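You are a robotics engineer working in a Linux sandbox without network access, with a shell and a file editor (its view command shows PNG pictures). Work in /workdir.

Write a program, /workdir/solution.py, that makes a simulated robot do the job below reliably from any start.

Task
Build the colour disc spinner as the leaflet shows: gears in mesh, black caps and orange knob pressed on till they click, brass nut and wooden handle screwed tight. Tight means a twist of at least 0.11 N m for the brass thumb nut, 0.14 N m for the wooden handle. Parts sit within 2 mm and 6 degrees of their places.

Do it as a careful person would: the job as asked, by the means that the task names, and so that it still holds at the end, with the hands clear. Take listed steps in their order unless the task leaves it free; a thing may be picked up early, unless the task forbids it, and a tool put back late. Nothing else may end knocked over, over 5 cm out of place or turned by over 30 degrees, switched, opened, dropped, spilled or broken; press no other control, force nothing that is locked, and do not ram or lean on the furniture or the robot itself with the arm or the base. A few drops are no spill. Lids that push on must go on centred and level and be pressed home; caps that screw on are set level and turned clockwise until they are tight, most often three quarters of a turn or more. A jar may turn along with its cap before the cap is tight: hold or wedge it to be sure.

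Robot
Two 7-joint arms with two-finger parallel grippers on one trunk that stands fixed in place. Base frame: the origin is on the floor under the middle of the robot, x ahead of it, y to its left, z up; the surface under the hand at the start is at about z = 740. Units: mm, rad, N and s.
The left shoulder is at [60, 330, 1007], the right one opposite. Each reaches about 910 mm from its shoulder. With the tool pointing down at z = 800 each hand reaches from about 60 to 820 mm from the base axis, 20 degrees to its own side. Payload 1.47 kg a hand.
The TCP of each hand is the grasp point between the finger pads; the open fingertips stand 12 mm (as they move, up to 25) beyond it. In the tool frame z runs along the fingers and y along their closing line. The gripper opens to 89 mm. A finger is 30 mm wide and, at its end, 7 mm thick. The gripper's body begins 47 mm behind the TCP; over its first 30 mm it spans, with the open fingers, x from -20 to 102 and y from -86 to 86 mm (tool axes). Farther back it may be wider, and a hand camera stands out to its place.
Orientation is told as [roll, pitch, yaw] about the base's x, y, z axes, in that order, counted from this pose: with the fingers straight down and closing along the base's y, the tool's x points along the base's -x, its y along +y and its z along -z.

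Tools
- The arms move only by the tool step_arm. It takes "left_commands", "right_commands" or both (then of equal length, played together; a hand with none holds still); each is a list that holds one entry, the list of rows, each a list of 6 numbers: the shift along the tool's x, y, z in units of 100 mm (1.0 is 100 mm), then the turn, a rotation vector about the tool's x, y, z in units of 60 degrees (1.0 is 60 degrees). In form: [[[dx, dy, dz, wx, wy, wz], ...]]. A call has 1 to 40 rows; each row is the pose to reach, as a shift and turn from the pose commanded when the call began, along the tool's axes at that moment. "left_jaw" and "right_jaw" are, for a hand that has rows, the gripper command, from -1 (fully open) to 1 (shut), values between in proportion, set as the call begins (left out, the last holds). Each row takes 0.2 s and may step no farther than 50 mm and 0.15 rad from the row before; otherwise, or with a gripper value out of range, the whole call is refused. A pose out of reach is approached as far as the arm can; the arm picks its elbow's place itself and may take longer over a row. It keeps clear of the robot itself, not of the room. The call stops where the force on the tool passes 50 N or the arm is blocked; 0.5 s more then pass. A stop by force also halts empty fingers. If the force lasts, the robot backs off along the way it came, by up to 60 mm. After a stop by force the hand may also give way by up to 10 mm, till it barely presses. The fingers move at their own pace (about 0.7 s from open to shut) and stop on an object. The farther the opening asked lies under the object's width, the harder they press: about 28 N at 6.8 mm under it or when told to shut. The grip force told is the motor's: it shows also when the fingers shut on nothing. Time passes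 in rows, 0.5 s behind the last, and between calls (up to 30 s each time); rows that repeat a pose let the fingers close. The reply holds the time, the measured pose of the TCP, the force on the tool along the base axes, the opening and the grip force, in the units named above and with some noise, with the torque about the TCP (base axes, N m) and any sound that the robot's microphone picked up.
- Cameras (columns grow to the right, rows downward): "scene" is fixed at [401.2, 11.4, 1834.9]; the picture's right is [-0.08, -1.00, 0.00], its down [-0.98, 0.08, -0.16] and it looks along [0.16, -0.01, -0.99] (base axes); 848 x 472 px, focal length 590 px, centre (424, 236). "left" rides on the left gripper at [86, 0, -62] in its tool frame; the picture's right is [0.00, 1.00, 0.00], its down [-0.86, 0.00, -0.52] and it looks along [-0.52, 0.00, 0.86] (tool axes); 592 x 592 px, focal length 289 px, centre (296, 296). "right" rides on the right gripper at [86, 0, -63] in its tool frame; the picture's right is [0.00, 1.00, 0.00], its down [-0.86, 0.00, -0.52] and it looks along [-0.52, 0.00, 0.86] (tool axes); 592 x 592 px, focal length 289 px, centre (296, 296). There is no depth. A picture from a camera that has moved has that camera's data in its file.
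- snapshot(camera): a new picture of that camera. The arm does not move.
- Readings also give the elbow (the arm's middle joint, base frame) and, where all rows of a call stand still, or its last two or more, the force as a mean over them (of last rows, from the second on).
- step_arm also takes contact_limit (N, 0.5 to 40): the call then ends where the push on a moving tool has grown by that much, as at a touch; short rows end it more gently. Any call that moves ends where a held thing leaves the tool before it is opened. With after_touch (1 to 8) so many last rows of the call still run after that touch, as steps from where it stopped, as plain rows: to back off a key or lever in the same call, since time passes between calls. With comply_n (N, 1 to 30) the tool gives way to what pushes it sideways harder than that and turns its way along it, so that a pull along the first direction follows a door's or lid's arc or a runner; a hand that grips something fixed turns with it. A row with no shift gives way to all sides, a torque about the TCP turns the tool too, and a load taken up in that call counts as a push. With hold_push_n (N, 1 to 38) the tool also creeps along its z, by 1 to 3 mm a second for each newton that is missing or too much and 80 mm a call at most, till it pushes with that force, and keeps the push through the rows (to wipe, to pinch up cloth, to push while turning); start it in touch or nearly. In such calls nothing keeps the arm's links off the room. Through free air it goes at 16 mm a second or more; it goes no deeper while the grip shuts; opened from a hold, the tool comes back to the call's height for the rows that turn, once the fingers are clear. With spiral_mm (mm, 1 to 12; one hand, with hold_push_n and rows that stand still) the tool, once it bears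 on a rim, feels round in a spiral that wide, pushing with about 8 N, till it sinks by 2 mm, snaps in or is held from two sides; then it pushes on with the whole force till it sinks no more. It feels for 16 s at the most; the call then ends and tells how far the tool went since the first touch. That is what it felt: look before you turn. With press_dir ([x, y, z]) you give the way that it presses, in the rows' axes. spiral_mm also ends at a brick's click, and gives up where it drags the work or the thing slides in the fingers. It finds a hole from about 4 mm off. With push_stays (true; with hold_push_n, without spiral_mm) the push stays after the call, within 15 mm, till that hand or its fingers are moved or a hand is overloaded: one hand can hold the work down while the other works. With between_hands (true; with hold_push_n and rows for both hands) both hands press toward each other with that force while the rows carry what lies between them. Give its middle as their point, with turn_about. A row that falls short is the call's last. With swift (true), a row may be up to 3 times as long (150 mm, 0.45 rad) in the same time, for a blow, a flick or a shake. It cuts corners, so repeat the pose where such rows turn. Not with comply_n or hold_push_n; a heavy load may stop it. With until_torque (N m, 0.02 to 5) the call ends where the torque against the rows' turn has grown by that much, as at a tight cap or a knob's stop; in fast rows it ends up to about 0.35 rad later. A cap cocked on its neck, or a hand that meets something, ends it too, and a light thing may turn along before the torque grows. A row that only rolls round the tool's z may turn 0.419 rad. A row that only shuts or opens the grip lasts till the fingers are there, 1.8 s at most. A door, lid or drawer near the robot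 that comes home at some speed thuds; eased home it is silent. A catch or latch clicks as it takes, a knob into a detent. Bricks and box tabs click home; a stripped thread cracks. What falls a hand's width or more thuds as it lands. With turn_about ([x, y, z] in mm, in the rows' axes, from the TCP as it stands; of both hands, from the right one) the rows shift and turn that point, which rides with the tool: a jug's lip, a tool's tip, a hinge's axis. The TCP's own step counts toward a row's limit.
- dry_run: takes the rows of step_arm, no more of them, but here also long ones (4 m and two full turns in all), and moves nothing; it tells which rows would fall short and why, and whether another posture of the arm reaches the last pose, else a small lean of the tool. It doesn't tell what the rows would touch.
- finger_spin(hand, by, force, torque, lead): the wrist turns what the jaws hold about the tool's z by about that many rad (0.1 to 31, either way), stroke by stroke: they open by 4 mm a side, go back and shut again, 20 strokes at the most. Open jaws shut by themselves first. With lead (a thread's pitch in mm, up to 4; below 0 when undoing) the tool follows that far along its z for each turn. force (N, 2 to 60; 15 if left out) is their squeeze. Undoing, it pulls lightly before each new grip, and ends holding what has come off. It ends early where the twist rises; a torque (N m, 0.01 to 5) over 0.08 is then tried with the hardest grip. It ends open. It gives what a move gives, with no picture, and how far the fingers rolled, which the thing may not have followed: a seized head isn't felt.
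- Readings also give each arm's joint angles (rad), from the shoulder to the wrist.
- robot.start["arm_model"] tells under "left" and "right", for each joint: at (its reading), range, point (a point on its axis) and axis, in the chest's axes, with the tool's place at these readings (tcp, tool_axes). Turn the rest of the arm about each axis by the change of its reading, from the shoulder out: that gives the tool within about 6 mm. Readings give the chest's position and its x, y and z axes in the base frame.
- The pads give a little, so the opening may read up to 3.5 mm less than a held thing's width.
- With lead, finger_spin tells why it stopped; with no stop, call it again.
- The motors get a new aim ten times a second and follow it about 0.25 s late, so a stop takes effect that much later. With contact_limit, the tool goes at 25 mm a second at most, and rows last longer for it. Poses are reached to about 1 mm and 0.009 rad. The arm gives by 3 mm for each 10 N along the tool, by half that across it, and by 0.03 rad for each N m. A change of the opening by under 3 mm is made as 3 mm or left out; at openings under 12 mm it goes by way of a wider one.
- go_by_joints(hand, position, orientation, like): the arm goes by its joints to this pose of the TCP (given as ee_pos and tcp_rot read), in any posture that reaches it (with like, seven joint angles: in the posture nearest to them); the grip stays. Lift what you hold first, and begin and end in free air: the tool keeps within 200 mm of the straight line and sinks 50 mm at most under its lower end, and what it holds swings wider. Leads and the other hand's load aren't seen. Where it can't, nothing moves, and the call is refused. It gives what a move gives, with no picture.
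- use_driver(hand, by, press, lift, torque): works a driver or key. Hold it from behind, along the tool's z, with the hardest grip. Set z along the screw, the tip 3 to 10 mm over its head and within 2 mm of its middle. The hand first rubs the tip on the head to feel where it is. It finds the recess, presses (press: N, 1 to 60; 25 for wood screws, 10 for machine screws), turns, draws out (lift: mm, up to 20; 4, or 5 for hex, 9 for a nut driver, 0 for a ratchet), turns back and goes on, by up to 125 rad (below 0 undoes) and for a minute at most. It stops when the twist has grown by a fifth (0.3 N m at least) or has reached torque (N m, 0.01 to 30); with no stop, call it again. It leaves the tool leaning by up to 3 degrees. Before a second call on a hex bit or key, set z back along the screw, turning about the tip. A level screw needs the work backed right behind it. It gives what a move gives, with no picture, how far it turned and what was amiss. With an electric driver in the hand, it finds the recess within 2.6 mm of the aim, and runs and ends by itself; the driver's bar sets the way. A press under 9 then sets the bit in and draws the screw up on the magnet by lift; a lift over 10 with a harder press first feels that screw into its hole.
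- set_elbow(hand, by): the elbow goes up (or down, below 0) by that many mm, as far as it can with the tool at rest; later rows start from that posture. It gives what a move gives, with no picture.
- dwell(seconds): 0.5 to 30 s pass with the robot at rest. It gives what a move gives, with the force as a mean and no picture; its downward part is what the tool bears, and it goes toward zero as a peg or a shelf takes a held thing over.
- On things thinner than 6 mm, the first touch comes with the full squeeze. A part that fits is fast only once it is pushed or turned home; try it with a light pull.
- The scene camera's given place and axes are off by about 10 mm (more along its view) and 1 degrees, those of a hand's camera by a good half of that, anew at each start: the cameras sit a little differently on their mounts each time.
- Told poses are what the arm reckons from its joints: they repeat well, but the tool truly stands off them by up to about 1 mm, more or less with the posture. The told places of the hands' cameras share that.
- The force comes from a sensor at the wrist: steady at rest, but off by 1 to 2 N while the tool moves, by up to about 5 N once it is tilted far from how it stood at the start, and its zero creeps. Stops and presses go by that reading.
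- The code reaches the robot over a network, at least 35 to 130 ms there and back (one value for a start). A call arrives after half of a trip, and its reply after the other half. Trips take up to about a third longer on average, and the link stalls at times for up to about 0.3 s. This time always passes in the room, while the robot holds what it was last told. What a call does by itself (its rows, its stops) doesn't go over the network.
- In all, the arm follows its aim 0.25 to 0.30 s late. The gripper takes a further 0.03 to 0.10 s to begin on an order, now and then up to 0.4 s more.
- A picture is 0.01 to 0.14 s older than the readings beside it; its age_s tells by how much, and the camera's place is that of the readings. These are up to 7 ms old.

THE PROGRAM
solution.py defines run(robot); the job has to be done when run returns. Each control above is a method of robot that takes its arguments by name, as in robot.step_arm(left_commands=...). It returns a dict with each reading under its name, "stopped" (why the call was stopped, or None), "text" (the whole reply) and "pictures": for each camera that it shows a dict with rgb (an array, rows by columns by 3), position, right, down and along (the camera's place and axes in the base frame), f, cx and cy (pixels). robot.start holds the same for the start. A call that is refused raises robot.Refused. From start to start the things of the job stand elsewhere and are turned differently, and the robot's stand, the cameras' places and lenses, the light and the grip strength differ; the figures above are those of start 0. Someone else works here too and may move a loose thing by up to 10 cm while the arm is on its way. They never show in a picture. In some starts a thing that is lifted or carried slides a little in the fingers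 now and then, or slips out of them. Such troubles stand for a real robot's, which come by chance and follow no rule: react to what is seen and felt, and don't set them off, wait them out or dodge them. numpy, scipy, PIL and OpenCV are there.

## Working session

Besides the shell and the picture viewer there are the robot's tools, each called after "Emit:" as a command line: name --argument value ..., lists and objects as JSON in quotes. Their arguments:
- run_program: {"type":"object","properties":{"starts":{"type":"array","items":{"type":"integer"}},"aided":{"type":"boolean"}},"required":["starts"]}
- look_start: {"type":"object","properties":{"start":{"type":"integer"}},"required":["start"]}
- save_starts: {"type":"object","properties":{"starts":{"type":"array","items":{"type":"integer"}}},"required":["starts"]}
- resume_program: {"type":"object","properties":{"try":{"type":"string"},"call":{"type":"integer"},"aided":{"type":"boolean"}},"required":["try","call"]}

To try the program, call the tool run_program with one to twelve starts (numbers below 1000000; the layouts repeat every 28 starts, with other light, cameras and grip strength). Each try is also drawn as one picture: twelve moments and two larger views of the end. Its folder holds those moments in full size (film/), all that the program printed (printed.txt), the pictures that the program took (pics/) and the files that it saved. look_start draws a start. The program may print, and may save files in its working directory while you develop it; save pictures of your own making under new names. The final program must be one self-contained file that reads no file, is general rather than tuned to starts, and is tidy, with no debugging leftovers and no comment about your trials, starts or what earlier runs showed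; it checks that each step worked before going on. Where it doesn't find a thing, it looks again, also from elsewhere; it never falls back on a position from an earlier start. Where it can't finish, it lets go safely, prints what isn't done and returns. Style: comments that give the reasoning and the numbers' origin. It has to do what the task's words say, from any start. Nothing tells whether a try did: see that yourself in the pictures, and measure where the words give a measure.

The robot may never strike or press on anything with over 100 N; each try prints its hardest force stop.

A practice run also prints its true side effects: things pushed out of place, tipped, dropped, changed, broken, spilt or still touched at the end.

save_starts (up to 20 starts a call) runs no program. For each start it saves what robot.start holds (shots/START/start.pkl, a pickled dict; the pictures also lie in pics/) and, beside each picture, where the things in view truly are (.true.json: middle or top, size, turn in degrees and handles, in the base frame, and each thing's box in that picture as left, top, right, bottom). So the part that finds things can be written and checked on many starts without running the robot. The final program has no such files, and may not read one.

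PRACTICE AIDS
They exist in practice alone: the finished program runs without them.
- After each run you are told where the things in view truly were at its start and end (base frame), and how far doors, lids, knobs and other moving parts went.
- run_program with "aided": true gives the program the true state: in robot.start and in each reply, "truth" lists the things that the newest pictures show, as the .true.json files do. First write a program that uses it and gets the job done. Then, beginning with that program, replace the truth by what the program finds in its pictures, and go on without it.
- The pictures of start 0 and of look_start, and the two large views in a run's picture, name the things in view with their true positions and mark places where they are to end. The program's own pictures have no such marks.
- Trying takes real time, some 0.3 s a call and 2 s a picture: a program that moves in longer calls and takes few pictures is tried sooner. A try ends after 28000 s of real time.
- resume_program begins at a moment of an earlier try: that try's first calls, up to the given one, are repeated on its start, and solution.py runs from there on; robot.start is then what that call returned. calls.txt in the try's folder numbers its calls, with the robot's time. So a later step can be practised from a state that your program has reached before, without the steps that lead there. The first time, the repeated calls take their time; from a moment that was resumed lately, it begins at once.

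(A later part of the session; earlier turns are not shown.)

Emit:
run_program --starts '[235,238,239,243,245,246,249,251,252]'

```text
start 235: the program ran to its end; ended at 3726 s after 1462 calls; force stops 0; side effects: none; picture: runs/037_start235/film.png
truly, at the start (base frame, mm): spinner base middle [650.0, 43.0, 793.0], turned -168.0 degrees; short white spacer middle [651.0, 313.0, 761.0], turned -87.0 degrees; short white spacer middle [549.0, 190.0, 745.0], turned 10.0 degrees; tall grey spacer middle [707.0, 358.0, 766.0], turned 160.0 degrees; yellow double gear middle [713.0, 217.0, 771.0], turned 17.0 degrees; green pinion middle [531.0, 402.0, 756.0], turned -98.0 degrees; red crank gear middle [786.0, 334.0, 767.0], turned 160.0 degrees; rainbow disc middle [615.0, -165.0, 762.0], turned -58.0 degrees; black axle cap middle [723.0, -416.0, 747.0], turned 83.0 degrees; black axle cap middle [836.0, -242.0, 749.0], turned -172.0 degrees; orange crank knob middle [728.0, -340.0, 764.0], turned -18.0 degrees; brass thumb nut middle [619.0, -313.0, 763.0], turned 116.0 degrees; wooden handle middle [493.0, -378.0, 753.0], turned 48.0 degrees; gear parts board middle [694.0, 283.0, 748.0], turned -97.0 degrees; blue cloth middle [661.0, -508.0, 766.0], its own corners [[783.0, -505.0, 745.0], [676.0, -545.0, 745.0], [540.0, -535.0, 764.0], [673.0, -515.0, 792.0]], 20% lying open; grey tray middle [685.0, -535.0, 752.0], turned -180.0 degrees
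truly, at the end (base frame, mm): spinner base middle [398.0, 1.0, 793.0], turned 90.0 degrees; yellow double gear middle [398.0, 29.0, 787.0], turned -19.0 degrees; green pinion middle [398.0, 84.0, 803.0], turned 158.0 degrees; red crank gear middle [398.0, -35.0, 793.0], turned -178.0 degrees; rainbow disc middle [615.0, -165.0, 762.0], turned -58.0 degrees; black axle cap middle [398.0, -34.0, 810.0], turned -5.0 degrees; black axle cap middle [925.0, -276.0, 749.0], turned 81.0 degrees; orange crank knob middle [728.0, -340.0, 764.0], turned -18.0 degrees; brass thumb nut middle [619.0, -313.0, 763.0], turned 116.0 degrees; wooden handle middle [399.0, -121.0, 800.0], turned 44.0 degrees; blue cloth middle [661.0, -508.0, 766.0], its own corners [[783.0, -505.0, 745.0], [676.0, -545.0, 745.0], [540.0, -535.0, 764.0], [673.0, -515.0, 792.0]], 20% lying open; grey tray middle [685.0, -535.0, 752.0], turned -180.0 degrees; orange t-shirt middle [695.0, 555.0, 746.0], its own corners (two of the hem, then the upper outer ends) [[861.0, 679.0, 742.0], [528.0, 679.0, 742.0], [626.0, 576.0, 745.0], [763.0, 572.0, 745.0]], the middle of its top edge [695.0, 655.0, 746.0], 49% lying open; disc parts board middle [678.0, -277.0, 748.0], turned -83.0 degrees; gear parts board middle [694.0, 283.0, 748.0], turned -97.0 degrees
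tall grey spacer on the first axle: the left hand was stopped on its way: stopped in row 13 (left hand): the held thing left the tool; the commanded pose is now the measured one
green pinion on the long axle: the left hand was stopped on its way: stopped in row 27 (left hand): the held thing left the tool; the commanded pose is now the measured one
green pinion on the long axle: the left hand was stopped on its way: stopped in row 12 (left hand): the held thing left the tool; the commanded pose is now the measured one
black cap on the middle axle: it isn't at [ 835. -241.  748.]
black cap on the middle axle: it isn't at [397. -36. 796.]
black cap on the middle axle: it isn't at [243.  24. 749.]
black cap on the middle axle: the right hand can't get a close look at [ 924. -275.  748.]
black cap on the middle axle: it is nowhere to be seen
black cap on the middle axle: it isn't at [242.  24. 749.]
black cap on the middle axle: the right hand can't get a close look at [ 924. -275.  748.]
black cap on the middle axle: it is nowhere to be seen
black cap on the middle axle: it isn't at [ 545. -468.  769.]
black cap on the middle axle: it isn't at [ 547. -613.  768.]
black cap on the middle axle: it isn't at [437.   6. 778.]
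black cap on the middle axle: it isn't at [ 618. -161.  756.]
black cap on the middle axle: the right hand can't get a close look at [ 924. -274.  748.]
black cap on the middle axle: it is nowhere to be seen
black cap on the middle axle: it isn't at [ 794. -439.  751.]
black cap on the middle axle: it isn't at [ 543. -471.  772.]
black cap on the middle axle: it isn't at [ 245. -165.  749.]
black cap on the middle axle: it isn't at [ 247. -198.  751.]
black cap on the middle axle: it isn't at [ 540. -476.  755.]
black cap on the middle axle: it isn't at [ 244. -205.  794.]
Stopped: black cap on the middle axle could not be done. Not done: black cap on the middle axle, orange knob on the crank pin, rainbow disc on the long axle, brass nut on the long axle.

start 238: the program ran to its end; ended at 1135 s after 467 calls; force stops 0; side effects: none; picture: runs/037_start238/film.png
truly, at the start (base frame, mm): spinner base middle [611.0, 148.0, 793.0], turned -167.0 degrees; short white spacer middle [480.0, 457.0, 745.0], turned 110.0 degrees; short white spacer middle [668.0, 469.0, 761.0], turned 22.0 degrees; tall grey spacer middle [733.0, 428.0, 766.0], turned 115.0 degrees; yellow double gear middle [721.0, 342.0, 771.0], turned -161.0 degrees; green pinion middle [636.0, 291.0, 787.0], turned -171.0 degrees; red crank gear middle [591.0, 494.0, 767.0], turned -179.0 degrees; rainbow disc middle [673.0, -146.0, 763.0], turned -87.0 degrees; black axle cap middle [628.0, -245.0, 763.0], turned -107.0 degrees; black axle cap middle [685.0, -235.0, 763.0], turned 169.0 degrees; orange crank knob middle [656.0, -294.0, 764.0], turned 104.0 degrees; brass thumb nut middle [522.0, -82.0, 763.0], turned -73.0 degrees; wooden handle middle [701.0,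 -294.0, 769.0], turned -172.0 degrees; disc parts board middle [635.0, -188.0, 748.0], turned -87.0 degrees; gear parts board middle [630.0, 388.0, 748.0], turned -90.0 degrees; blue cloth middle [611.0, -409.0, 766.0], its own corners [[733.0, -405.0, 745.0], [625.0, -445.0, 745.0], [490.0, -435.0, 764.0], [623.0, -415.0, 792.0]], 20% lying open
truly, at the end (base frame, mm): spinner base middle [384.0, 0.0, 793.0], turned 90.0 degrees; short white spacer middle [385.0, 82.0, 767.0], turned -1.0 degrees; yellow double gear middle [384.0, 28.0, 787.0], turned -137.0 degrees; green pinion middle [385.0, 83.0, 803.0], turned -150.0 degrees; red crank gear middle [384.0, -35.0, 793.0], turned -179.0 degrees; rainbow disc middle [385.0, 83.0, 827.0], turned 30.0 degrees; black axle cap middle [384.0, -35.0, 810.0], turned -11.0 degrees; black axle cap middle [385.0, 28.0, 810.0], turned -97.0 degrees; orange crank knob middle [416.0, -34.0, 805.0], turned -71.0 degrees; brass thumb nut middle [385.0, 82.0, 843.0], turned -39.0 degrees; wooden handle middle [384.0, -122.0, 800.0], turned -156.0 degrees; blue cloth middle [611.0, -409.0, 766.0], its own corners [[733.0, -405.0, 745.0], [625.0, -445.0, 745.0], [490.0, -435.0, 764.0], [623.0, -415.0, 792.0]], 20% lying open; disc parts board middle [635.0, -188.0, 748.0], turned -87.0 degrees; gear parts board middle [630.0, 388.0, 748.0], turned -90.0 degrees; grey tray middle [635.0, -435.0, 752.0], turned 180.0 degrees
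short white spacer on the middle axle: the left hand was stopped on its way: stopped in row 7 (left hand): the held thing left the tool; the commanded pose is now the measured one
red crank gear on the first axle: it slipped out of the fingers
orange knob on the crank pin: the right hand was stopped on its way: stopped in row 21 (right hand): the held thing left the tool; the commanded pose is now the measured one
The spinner is built.

start 239: the program ran to its end; ended at 1024 s after 416 calls; force stops 0; side effects: none; picture: runs/037_start239/film.png
truly, at the start (base frame, mm): spinner base middle [632.0, 71.0, 793.0], turned 4.0 degrees; short white spacer middle [579.0, 205.0, 761.0], turned -96.0 degrees; short white spacer middle [816.0, 364.0, 745.0], turned 169.0 degrees; tall grey spacer middle [556.0, 401.0, 750.0], turned -117.0 degrees; yellow double gear middle [722.0, 217.0, 771.0], turned -91.0 degrees; green pinion middle [607.0, 262.0, 787.0], turned 96.0 degrees; red crank gear middle [720.0, 332.0, 767.0], turned -91.0 degrees; rainbow disc middle [720.0, -248.0, 763.0], turned -90.0 degrees; black axle cap middle [661.0, -138.0, 749.0], turned 85.0 degrees; black axle cap middle [688.0, -343.0, 763.0], turned -179.0 degrees; orange crank knob middle [581.0, -318.0, 764.0], turned 95.0 degrees; brass thumb nut middle [773.0, -374.0, 763.0], turned -88.0 degrees; wooden handle middle [563.0, -138.0, 753.0], turned -65.0 degrees; gear parts board middle [674.0, 278.0, 748.0], turned -91.0 degrees; disc parts board middle [680.0, -288.0, 748.0], turned -90.0 degrees
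truly, at the end (base frame, mm): spinner base middle [400.0, -1.0, 793.0], turned 90.0 degrees; short white spacer middle [399.0, 82.0, 767.0], turned 149.0 degrees; yellow double gear middle [400.0, 28.0, 787.0], turned -109.0 degrees; green pinion middle [399.0, 82.0, 803.0], turned 72.0 degrees; red crank gear middle [400.0, -36.0, 793.0], turned 1.0 degrees; rainbow disc middle [400.0, 82.0, 827.0], turned -18.0 degrees; black axle cap middle [400.0, -36.0, 810.0], turned 83.0 degrees; black axle cap middle [399.0, 28.0, 810.0], turned -56.0 degrees; orange crank knob middle [368.0, -36.0, 805.0], turned -79.0 degrees; brass thumb nut middle [399.0, 82.0, 843.0], turned 46.0 degrees; wooden handle middle [400.0, -123.0, 800.0], turned 68.0 degrees; gear parts board middle [674.0, 278.0, 748.0], turned -91.0 degrees; disc parts board middle [680.0, -288.0, 748.0], turned -90.0 degrees; blue cloth middle [661.0, -508.0, 766.0], its own corners [[783.0, -505.0, 745.0], [676.0, -545.0, 745.0], [540.0, -535.0, 764.0], [673.0, -515.0, 792.0]], 20% lying open; grey tray middle [685.0, -535.0, 752.0], turned -180.0 degrees; orange t-shirt middle [695.0, 555.0, 746.0], its own corners (two of the hem, then the upper outer ends) [[861.0, 679.0, 742.0], [528.0, 679.0, 742.0], [626.0, 576.0, 745.0], [763.0, 572.0, 745.0]], the middle of its top edge [695.0, 655.0, 746.0], 49% lying open
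The spinner is built.

start 243: the program ran to its end; ended at 1334 s after 560 calls; force stops 0; side effects: none; picture: runs/037_start243/film.png
truly, at the start (base frame, mm): spinner base middle [569.0, 12.0, 793.0], turned 173.0 degrees; short white spacer middle [556.0, 369.0, 750.0], turned 2.0 degrees; short white spacer middle [513.0, 300.0, 750.0], turned -81.0 degrees; tall grey spacer middle [593.0, 309.0, 766.0], turned 46.0 degrees; yellow double gear middle [680.0, 178.0, 771.0], turned -90.0 degrees; green pinion middle [527.0, 146.0, 787.0], turned 51.0 degrees; red crank gear middle [675.0, 293.0, 767.0], turned -90.0 degrees; rainbow disc middle [691.0, -334.0, 763.0], turned 101.0 degrees; black axle cap middle [596.0, -346.0, 763.0], turned -6.0 degrees; black axle cap middle [638.0, -205.0, 747.0], turned -8.0 degrees; orange crank knob middle [560.0, -288.0, 764.0], turned 176.0 degrees; brass thumb nut middle [635.0, -447.0, 763.0], turned 50.0 degrees; wooden handle middle [553.0, -449.0, 769.0], turned -80.0 degrees; gear parts board middle [630.0, 238.0, 748.0], turned -90.0 degrees; disc parts board middle [637.0, -344.0, 748.0], turned -93.0 degrees; orange t-shirt middle [645.0, 505.0, 746.0], its own corners (two of the hem, then the upper outer ends) [[811.0, 629.0, 742.0], [478.0, 629.0, 742.0], [576.0, 526.0, 745.0], [713.0, 522.0, 745.0]], the middle of its top edge [645.0, 605.0, 746.0], 49% lying open
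truly, at the end (base frame, mm): spinner base middle [368.0, -1.0, 793.0], turned 90.0 degrees; short white spacer middle [368.0, 81.0, 767.0], turned 32.0 degrees; yellow double gear middle [368.0, 27.0, 787.0], turned -50.0 degrees; green pinion middle [368.0, 81.0, 803.0], turned -17.0 degrees; red crank gear middle [368.0, -36.0, 793.0], turned 1.0 degrees; rainbow disc middle [367.0, 81.0, 827.0], turned 73.0 degrees; black axle cap middle [368.0, -36.0, 810.0], turned 57.0 degrees; black axle cap middle [368.0, 27.0, 810.0], turned 120.0 degrees; orange crank knob middle [336.0, -37.0, 805.0], turned -4.0 degrees; brass thumb nut middle [368.0, 81.0, 843.0], turned -176.0 degrees; wooden handle middle [368.0, -123.0, 800.0], turned 11.0 degrees; disc parts board middle [637.0, -344.0, 748.0], turned -93.0 degrees; gear parts board middle [650.0, 239.0, 748.0], turned -90.0 degrees; orange t-shirt middle [645.0, 505.0, 746.0], its own corners (two of the hem, then the upper outer ends) [[811.0, 629.0, 742.0], [478.0, 629.0, 742.0], [576.0, 526.0, 745.0], [713.0, 522.0, 745.0]], the middle of its top edge [645.0, 605.0, 746.0], 49% lying open; blue cloth middle [611.0, -558.0, 766.0], its own corners [[733.0, -555.0, 745.0], [626.0, -595.0, 745.0], [490.0, -585.0, 764.0], [623.0, -565.0, 792.0]], 20% lying open; grey tray middle [635.0, -585.0, 752.0], turned -180.0 degrees
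black cap on the middle axle: the right hand was stopped on its way: stopped in row 14 (right hand): the held thing left the tool; the commanded pose is now the measured one
The spinner is built.

start 245: the program ran to its end; ended at 1070 s after 417 calls; force stops 0; side effects: none; picture: runs/037_start245/film.png
truly, at the start (base frame, mm): spinner base middle [544.0, -48.0, 793.0], turned -54.0 degrees; short white spacer middle [545.0, 340.0, 761.0], turned 85.0 degrees; short white spacer middle [526.0, 290.0, 761.0], turned -154.0 degrees; tall grey spacer middle [607.0, 382.0, 750.0], turned 16.0 degrees; yellow double gear middle [680.0, 178.0, 771.0], turned -90.0 degrees; green pinion middle [543.0, 154.0, 787.0], turned -22.0 degrees; red crank gear middle [715.0, 327.0, 767.0], turned 50.0 degrees; rainbow disc middle [707.0, -295.0, 763.0], turned -98.0 degrees; black axle cap middle [558.0, -404.0, 763.0], turned -64.0 degrees; black axle cap middle [620.0, -377.0, 763.0], turned -168.0 degrees; orange crank knob middle [540.0, -301.0, 764.0], turned -45.0 degrees; brass thumb nut middle [691.0, -419.0, 763.0], turned -165.0 degrees; wooden handle middle [847.0, -426.0, 753.0], turned 155.0 degrees; disc parts board middle [630.0, -338.0, 748.0], turned -90.0 degrees; gear parts board middle [630.0, 238.0, 748.0], turned -90.0 degrees; blue cloth middle [611.0, -558.0, 766.0], its own corners [[733.0, -555.0, 745.0], [626.0, -595.0, 745.0], [490.0, -585.0, 764.0], [623.0, -565.0, 792.0]], 20% lying open
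truly, at the end (base frame, mm): spinner base middle [384.0, 0.0, 793.0], turned 90.0 degrees; short white spacer middle [385.0, 82.0, 767.0], turned 69.0 degrees; yellow double gear middle [385.0, 28.0, 787.0], turned -116.0 degrees; green pinion middle [384.0, 82.0, 803.0], turned -95.0 degrees; red crank gear middle [385.0, -35.0, 793.0], turned -9.0 degrees; rainbow disc middle [385.0, 82.0, 827.0], turned -95.0 degrees; black axle cap middle [384.0, -35.0, 810.0], turned 33.0 degrees; black axle cap middle [384.0, 28.0, 810.0], turned -29.0 degrees; orange crank knob middle [353.0, -30.0, 805.0], turned -33.0 degrees; brass thumb nut middle [384.0, 83.0, 843.0], turned -117.0 degrees; wooden handle middle [384.0, -122.0, 800.0], turned 135.0 degrees; gear parts board middle [630.0, 238.0, 748.0], turned -90.0 degrees; disc parts board middle [630.0, -338.0, 748.0], turned -90.0 degrees; orange t-shirt middle [645.0, 505.0, 746.0], its own corners (two of the hem, then the upper outer ends) [[811.0, 629.0, 742.0], [478.0, 629.0, 742.0], [576.0, 526.0, 745.0], [713.0, 522.0, 745.0]], the middle of its top edge [645.0, 605.0, 746.0], 49% lying open; blue cloth middle [611.0, -558.0, 766.0], its own corners [[733.0, -555.0, 745.0], [626.0, -595.0, 745.0], [490.0, -585.0, 764.0], [623.0, -565.0, 792.0]], 20% lying open; grey tray middle [635.0, -585.0, 752.0], turned -180.0 degrees
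The spinner is built.

start 246: the program ran to its end; ended at 1041 s after 411 calls; force stops 0; side effects: none; picture: runs/037_start246/film.png
truly, at the start (base frame, mm): spinner base middle [545.0, -72.0, 793.0], turned -156.0 degrees; short white spacer middle [522.0, 259.0, 761.0], turned 112.0 degrees; short white spacer middle [749.0, 179.0, 750.0], turned -78.0 degrees; tall grey spacer middle [540.0, 219.0, 766.0], turned -27.0 degrees; yellow double gear middle [680.0, 144.0, 771.0], turned -87.0 degrees; green pinion middle [571.0, 124.0, 787.0], turned -87.0 degrees; red crank gear middle [741.0, 272.0, 765.0], turned -89.0 degrees; rainbow disc middle [687.0, -317.0, 763.0], turned -97.0 degrees; black axle cap middle [731.0, -431.0, 763.0], turned -55.0 degrees; black axle cap middle [637.0, -457.0, 763.0], turned 128.0 degrees; orange crank knob middle [540.0, -316.0, 764.0], turned -139.0 degrees; brass thumb nut middle [530.0, -372.0, 763.0], turned -174.0 degrees; wooden handle middle [573.0, -438.0, 769.0], turned 154.0 degrees; gear parts board middle [627.0, 202.0, 748.0], turned -87.0 degrees; blue cloth middle [611.0, -608.0, 766.0], its own corners [[733.0, -605.0, 745.0], [626.0, -645.0, 745.0], [490.0, -635.0, 764.0], [623.0, -615.0, 792.0]], 20% lying open; grey tray middle [635.0, -635.0, 752.0], turned -180.0 degrees
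truly, at the end (base frame, mm): spinner base middle [384.0, -1.0, 793.0], turned 90.0 degrees; short white spacer middle [384.0, 82.0, 767.0], turned -70.0 degrees; yellow double gear middle [384.0, 28.0, 787.0], turned -138.0 degrees; green pinion middle [384.0, 82.0, 803.0], turned -114.0 degrees; red crank gear middle [385.0, -36.0, 793.0], turned -177.0 degrees; rainbow disc middle [383.0, 82.0, 827.0], turned -24.0 degrees; black axle cap middle [384.0, 28.0, 810.0], turned 83.0 degrees; black axle cap middle [385.0, -36.0, 810.0], turned -120.0 degrees; orange crank knob middle [416.0, -34.0, 805.0], turned -124.0 degrees; brass thumb nut middle [384.0, 82.0, 843.0], turned -102.0 degrees; wooden handle middle [385.0, -123.0, 800.0], turned -40.0 degrees; gear parts board middle [627.0, 202.0, 748.0], turned -87.0 degrees; disc parts board middle [642.0, -351.0, 748.0], turned -97.0 degrees; orange t-shirt middle [645.0, 455.0, 746.0], its own corners (two of the hem, then the upper outer ends) [[811.0, 579.0, 742.0], [478.0, 579.0, 742.0], [576.0, 476.0, 745.0], [713.0, 472.0, 745.0]], the middle of its top edge [645.0, 555.0, 746.0], 49% lying open; blue cloth middle [611.0, -608.0, 766.0], its own corners [[733.0, -605.0, 745.0], [626.0, -645.0, 745.0], [490.0, -635.0, 764.0], [623.0, -615.0, 792.0]], 20% lying open
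yellow double gear on the middle axle: the left hand was stopped on its way: stopped in row 4 (left hand): the held thing left the tool; the commanded pose is now the measured one
The spinner is built.

start 249: the program ran to its end; ended at 1008 s after 394 calls; force stops 0; side effects: none; picture: runs/037_start249/film.png
truly, at the start (base frame, mm): spinner base middle [610.0, -48.0, 793.0], turned 20.0 degrees; short white spacer middle [633.0, 163.0, 761.0], turned 70.0 degrees; short white spacer middle [678.0, 158.0, 761.0], turned 127.0 degrees; tall grey spacer middle [654.0, 272.0, 766.0], turned -64.0 degrees; yellow double gear middle [744.0, 215.0, 771.0], turned 97.0 degrees; green pinion middle [516.0, 247.0, 756.0], turned -93.0 degrees; red crank gear middle [735.0, 321.0, 767.0], turned -87.0 degrees; rainbow disc middle [749.0, -249.0, 763.0], turned 1.0 degrees; black axle cap middle [487.0, -212.0, 749.0], turned -55.0 degrees; black axle cap middle [588.0, -376.0, 763.0], turned -110.0 degrees; orange crank knob middle [558.0, -302.0, 748.0], turned 14.0 degrees; brass thumb nut middle [582.0, -432.0, 763.0], turned -78.0 degrees; wooden handle middle [747.0, -384.0, 769.0], turned -117.0 degrees; gear parts board middle [693.0, 263.0, 748.0], turned -87.0 degrees; disc parts board middle [680.0, -338.0, 748.0], turned -90.0 degrees
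truly, at the end (base frame, mm): spinner base middle [400.0, -2.0, 793.0], turned 90.0 degrees; short white spacer middle [401.0, 81.0, 767.0], turned 68.0 degrees; yellow double gear middle [400.0, 27.0, 787.0], turned 82.0 degrees; green pinion middle [400.0, 81.0, 803.0], turned 20.0 degrees; red crank gear middle [400.0, -37.0, 793.0], turned -4.0 degrees; rainbow disc middle [400.0, 81.0, 827.0], turned 21.0 degrees; black axle cap middle [400.0, -37.0, 810.0], turned 155.0 degrees; black axle cap middle [400.0, 27.0, 810.0], turned -31.0 degrees; orange crank knob middle [368.0, -34.0, 805.0], turned -10.0 degrees; brass thumb nut middle [401.0, 81.0, 843.0], turned 1.0 degrees; wooden handle middle [399.0, -124.0, 800.0], turned 173.0 degrees; disc parts board middle [680.0, -338.0, 748.0], turned -90.0 degrees; gear parts board middle [693.0, 263.0, 748.0], turned -87.0 degrees; blue cloth middle [661.0, -558.0, 766.0], its own corners [[783.0, -555.0, 745.0], [676.0, -595.0, 745.0], [540.0, -585.0, 764.0], [673.0, -565.0, 792.0]], 20% lying open; orange t-shirt middle [695.0, 505.0, 746.0], its own corners (two of the hem, then the upper outer ends) [[861.0, 629.0, 742.0], [528.0, 629.0, 742.0], [626.0, 526.0, 745.0], [763.0, 522.0, 745.0]], the middle of its top edge [695.0, 605.0, 746.0], 49% lying open; grey tray middle [685.0, -585.0, 752.0], turned -180.0 degrees
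The spinner is built.

start 251: the program ran to its end; ended at 1087 s after 427 calls; force stops 0; side effects: none; picture: runs/037_start251/film.png
truly, at the start (base frame, mm): spinner base middle [581.0, 45.0, 793.0], turned -165.0 degrees; short white spacer middle [735.0, 264.0, 761.0], turned 78.0 degrees; short white spacer middle [514.0, 280.0, 750.0], turned -88.0 degrees; tall grey spacer middle [643.0, 336.0, 766.0], turned 148.0 degrees; yellow double gear middle [697.0, 195.0, 771.0], turned -179.0 degrees; green pinion middle [616.0, 470.0, 760.0], turned 179.0 degrees; red crank gear middle [736.0, 365.0, 767.0], turned -1.0 degrees; rainbow disc middle [670.0, -248.0, 763.0], turned -90.0 degrees; black axle cap middle [559.0, -231.0, 763.0], turned -103.0 degrees; black axle cap middle [588.0, -267.0, 763.0], turned 65.0 degrees; orange crank knob middle [640.0, -402.0, 764.0], turned 85.0 degrees; brass thumb nut middle [630.0, -160.0, 754.0], turned 72.0 degrees; wooden handle middle [537.0, -370.0, 769.0], turned 75.0 degrees; gear parts board middle [637.0, 285.0, 748.0], turned -88.0 degrees; disc parts board middle [630.0, -288.0, 748.0], turned -90.0 degrees
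truly, at the end (base frame, mm): spinner base middle [399.0, 0.0, 793.0], turned 91.0 degrees; short white spacer middle [399.0, 83.0, 767.0], turned 8.0 degrees; yellow double gear middle [399.0, 29.0, 787.0], turned -180.0 degrees; green pinion middle [399.0, 83.0, 803.0], turned -56.0 degrees; red crank gear middle [400.0, -35.0, 793.0], turned -7.0 degrees; rainbow disc middle [398.0, 83.0, 827.0], turned 34.0 degrees; black axle cap middle [400.0, -35.0, 810.0], turned -37.0 degrees; black axle cap middle [399.0, 29.0, 810.0], turned -157.0 degrees; orange crank knob middle [368.0, -31.0, 805.0], turned 32.0 degrees; brass thumb nut middle [398.0, 83.0, 843.0], turned -149.0 degrees; wooden handle middle [401.0, -122.0, 800.0], turned -66.0 degrees; disc parts board middle [630.0, -288.0, 748.0], turned -90.0 degrees; gear parts board middle [637.0, 285.0, 748.0], turned -88.0 degrees; blue cloth middle [611.0, -508.0, 766.0], its own corners [[733.0, -505.0, 745.0], [626.0, -545.0, 745.0], [490.0, -535.0, 764.0], [623.0, -515.0, 792.0]], 20% lying open; grey tray middle [635.0, -535.0, 752.0], turned -180.0 degrees; orange t-shirt middle [645.0, 555.0, 746.0], its own corners (two of the hem, then the upper outer ends) [[811.0, 679.0, 742.0], [478.0, 679.0, 742.0], [576.0, 576.0, 745.0], [713.0, 572.0, 745.0]], the middle of its top edge [645.0, 655.0, 746.0], 49% lying open
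yellow double gear on the middle axle: it isn't at [697. 195. 770.]
The spinner is built.

start 252: the program ran to its end; ended at 1195 s after 489 calls; force stops 0; side effects: none; picture: runs/037_start252/film.png
truly, at the start (base frame, mm): spinner base middle [651.0, -47.0, 793.0], turned 40.0 degrees; short white spacer middle [597.0, 342.0, 761.0], turned -60.0 degrees; short white spacer middle [568.0, 200.0, 745.0], turned 140.0 degrees; tall grey spacer middle [520.0, 276.0, 750.0], turned 112.0 degrees; yellow double gear middle [758.0, 203.0, 771.0], turned -66.0 degrees; green pinion middle [649.0, 213.0, 787.0], turned 38.0 degrees; red crank gear middle [705.0, 328.0, 767.0], turned -5.0 degrees; rainbow disc middle [720.0, -298.0, 763.0], turned -90.0 degrees; black axle cap middle [529.0, -362.0, 749.0], turned -76.0 degrees; black axle cap middle [556.0, -410.0, 749.0], turned -89.0 degrees; orange crank knob middle [733.0, -466.0, 748.0], turned 103.0 degrees; brass thumb nut middle [646.0, -437.0, 763.0], turned 16.0 degrees; wooden handle middle [751.0, -393.0, 769.0], turned 60.0 degrees; disc parts board middle [680.0, -338.0, 748.0], turned -90.0 degrees; gear parts board middle [695.0, 269.0, 748.0], turned -93.0 degrees
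truly, at the end (base frame, mm): spinner base middle [399.0, -2.0, 793.0], turned 91.0 degrees; short white spacer middle [398.0, 81.0, 767.0], turned 12.0 degrees; yellow double gear middle [399.0, 27.0, 787.0], turned -5.0 degrees; green pinion middle [398.0, 81.0, 803.0], turned 45.0 degrees; red crank gear middle [400.0, -37.0, 793.0], turned -4.0 degrees; rainbow disc middle [398.0, 81.0, 827.0], turned -46.0 degrees; black axle cap middle [399.0, -37.0, 810.0], turned -1.0 degrees; black axle cap middle [399.0, 27.0, 810.0], turned -93.0 degrees; orange crank knob middle [368.0, -34.0, 805.0], turned 133.0 degrees; brass thumb nut middle [398.0, 81.0, 843.0], turned 79.0 degrees; wooden handle middle [400.0, -124.0, 800.0], turned -36.0 degrees; disc parts board middle [680.0, -316.0, 748.0], turned -90.0 degrees; gear parts board middle [695.0, 269.0, 748.0], turned -93.0 degrees; orange t-shirt middle [695.0, 505.0, 746.0], its own corners (two of the hem, then the upper outer ends) [[861.0, 629.0, 742.0], [529.0, 629.0, 742.0], [626.0, 526.0, 745.0], [764.0, 521.0, 745.0]], the middle of its top edge [695.0, 605.0, 746.0], 49% lying open; blue cloth middle [661.0, -559.0, 766.0], its own corners [[783.0, -555.0, 745.0], [675.0, -595.0, 745.0], [540.0, -585.0, 764.0], [673.0, -565.0, 792.0]], 20% lying open
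The spinner is built.
```

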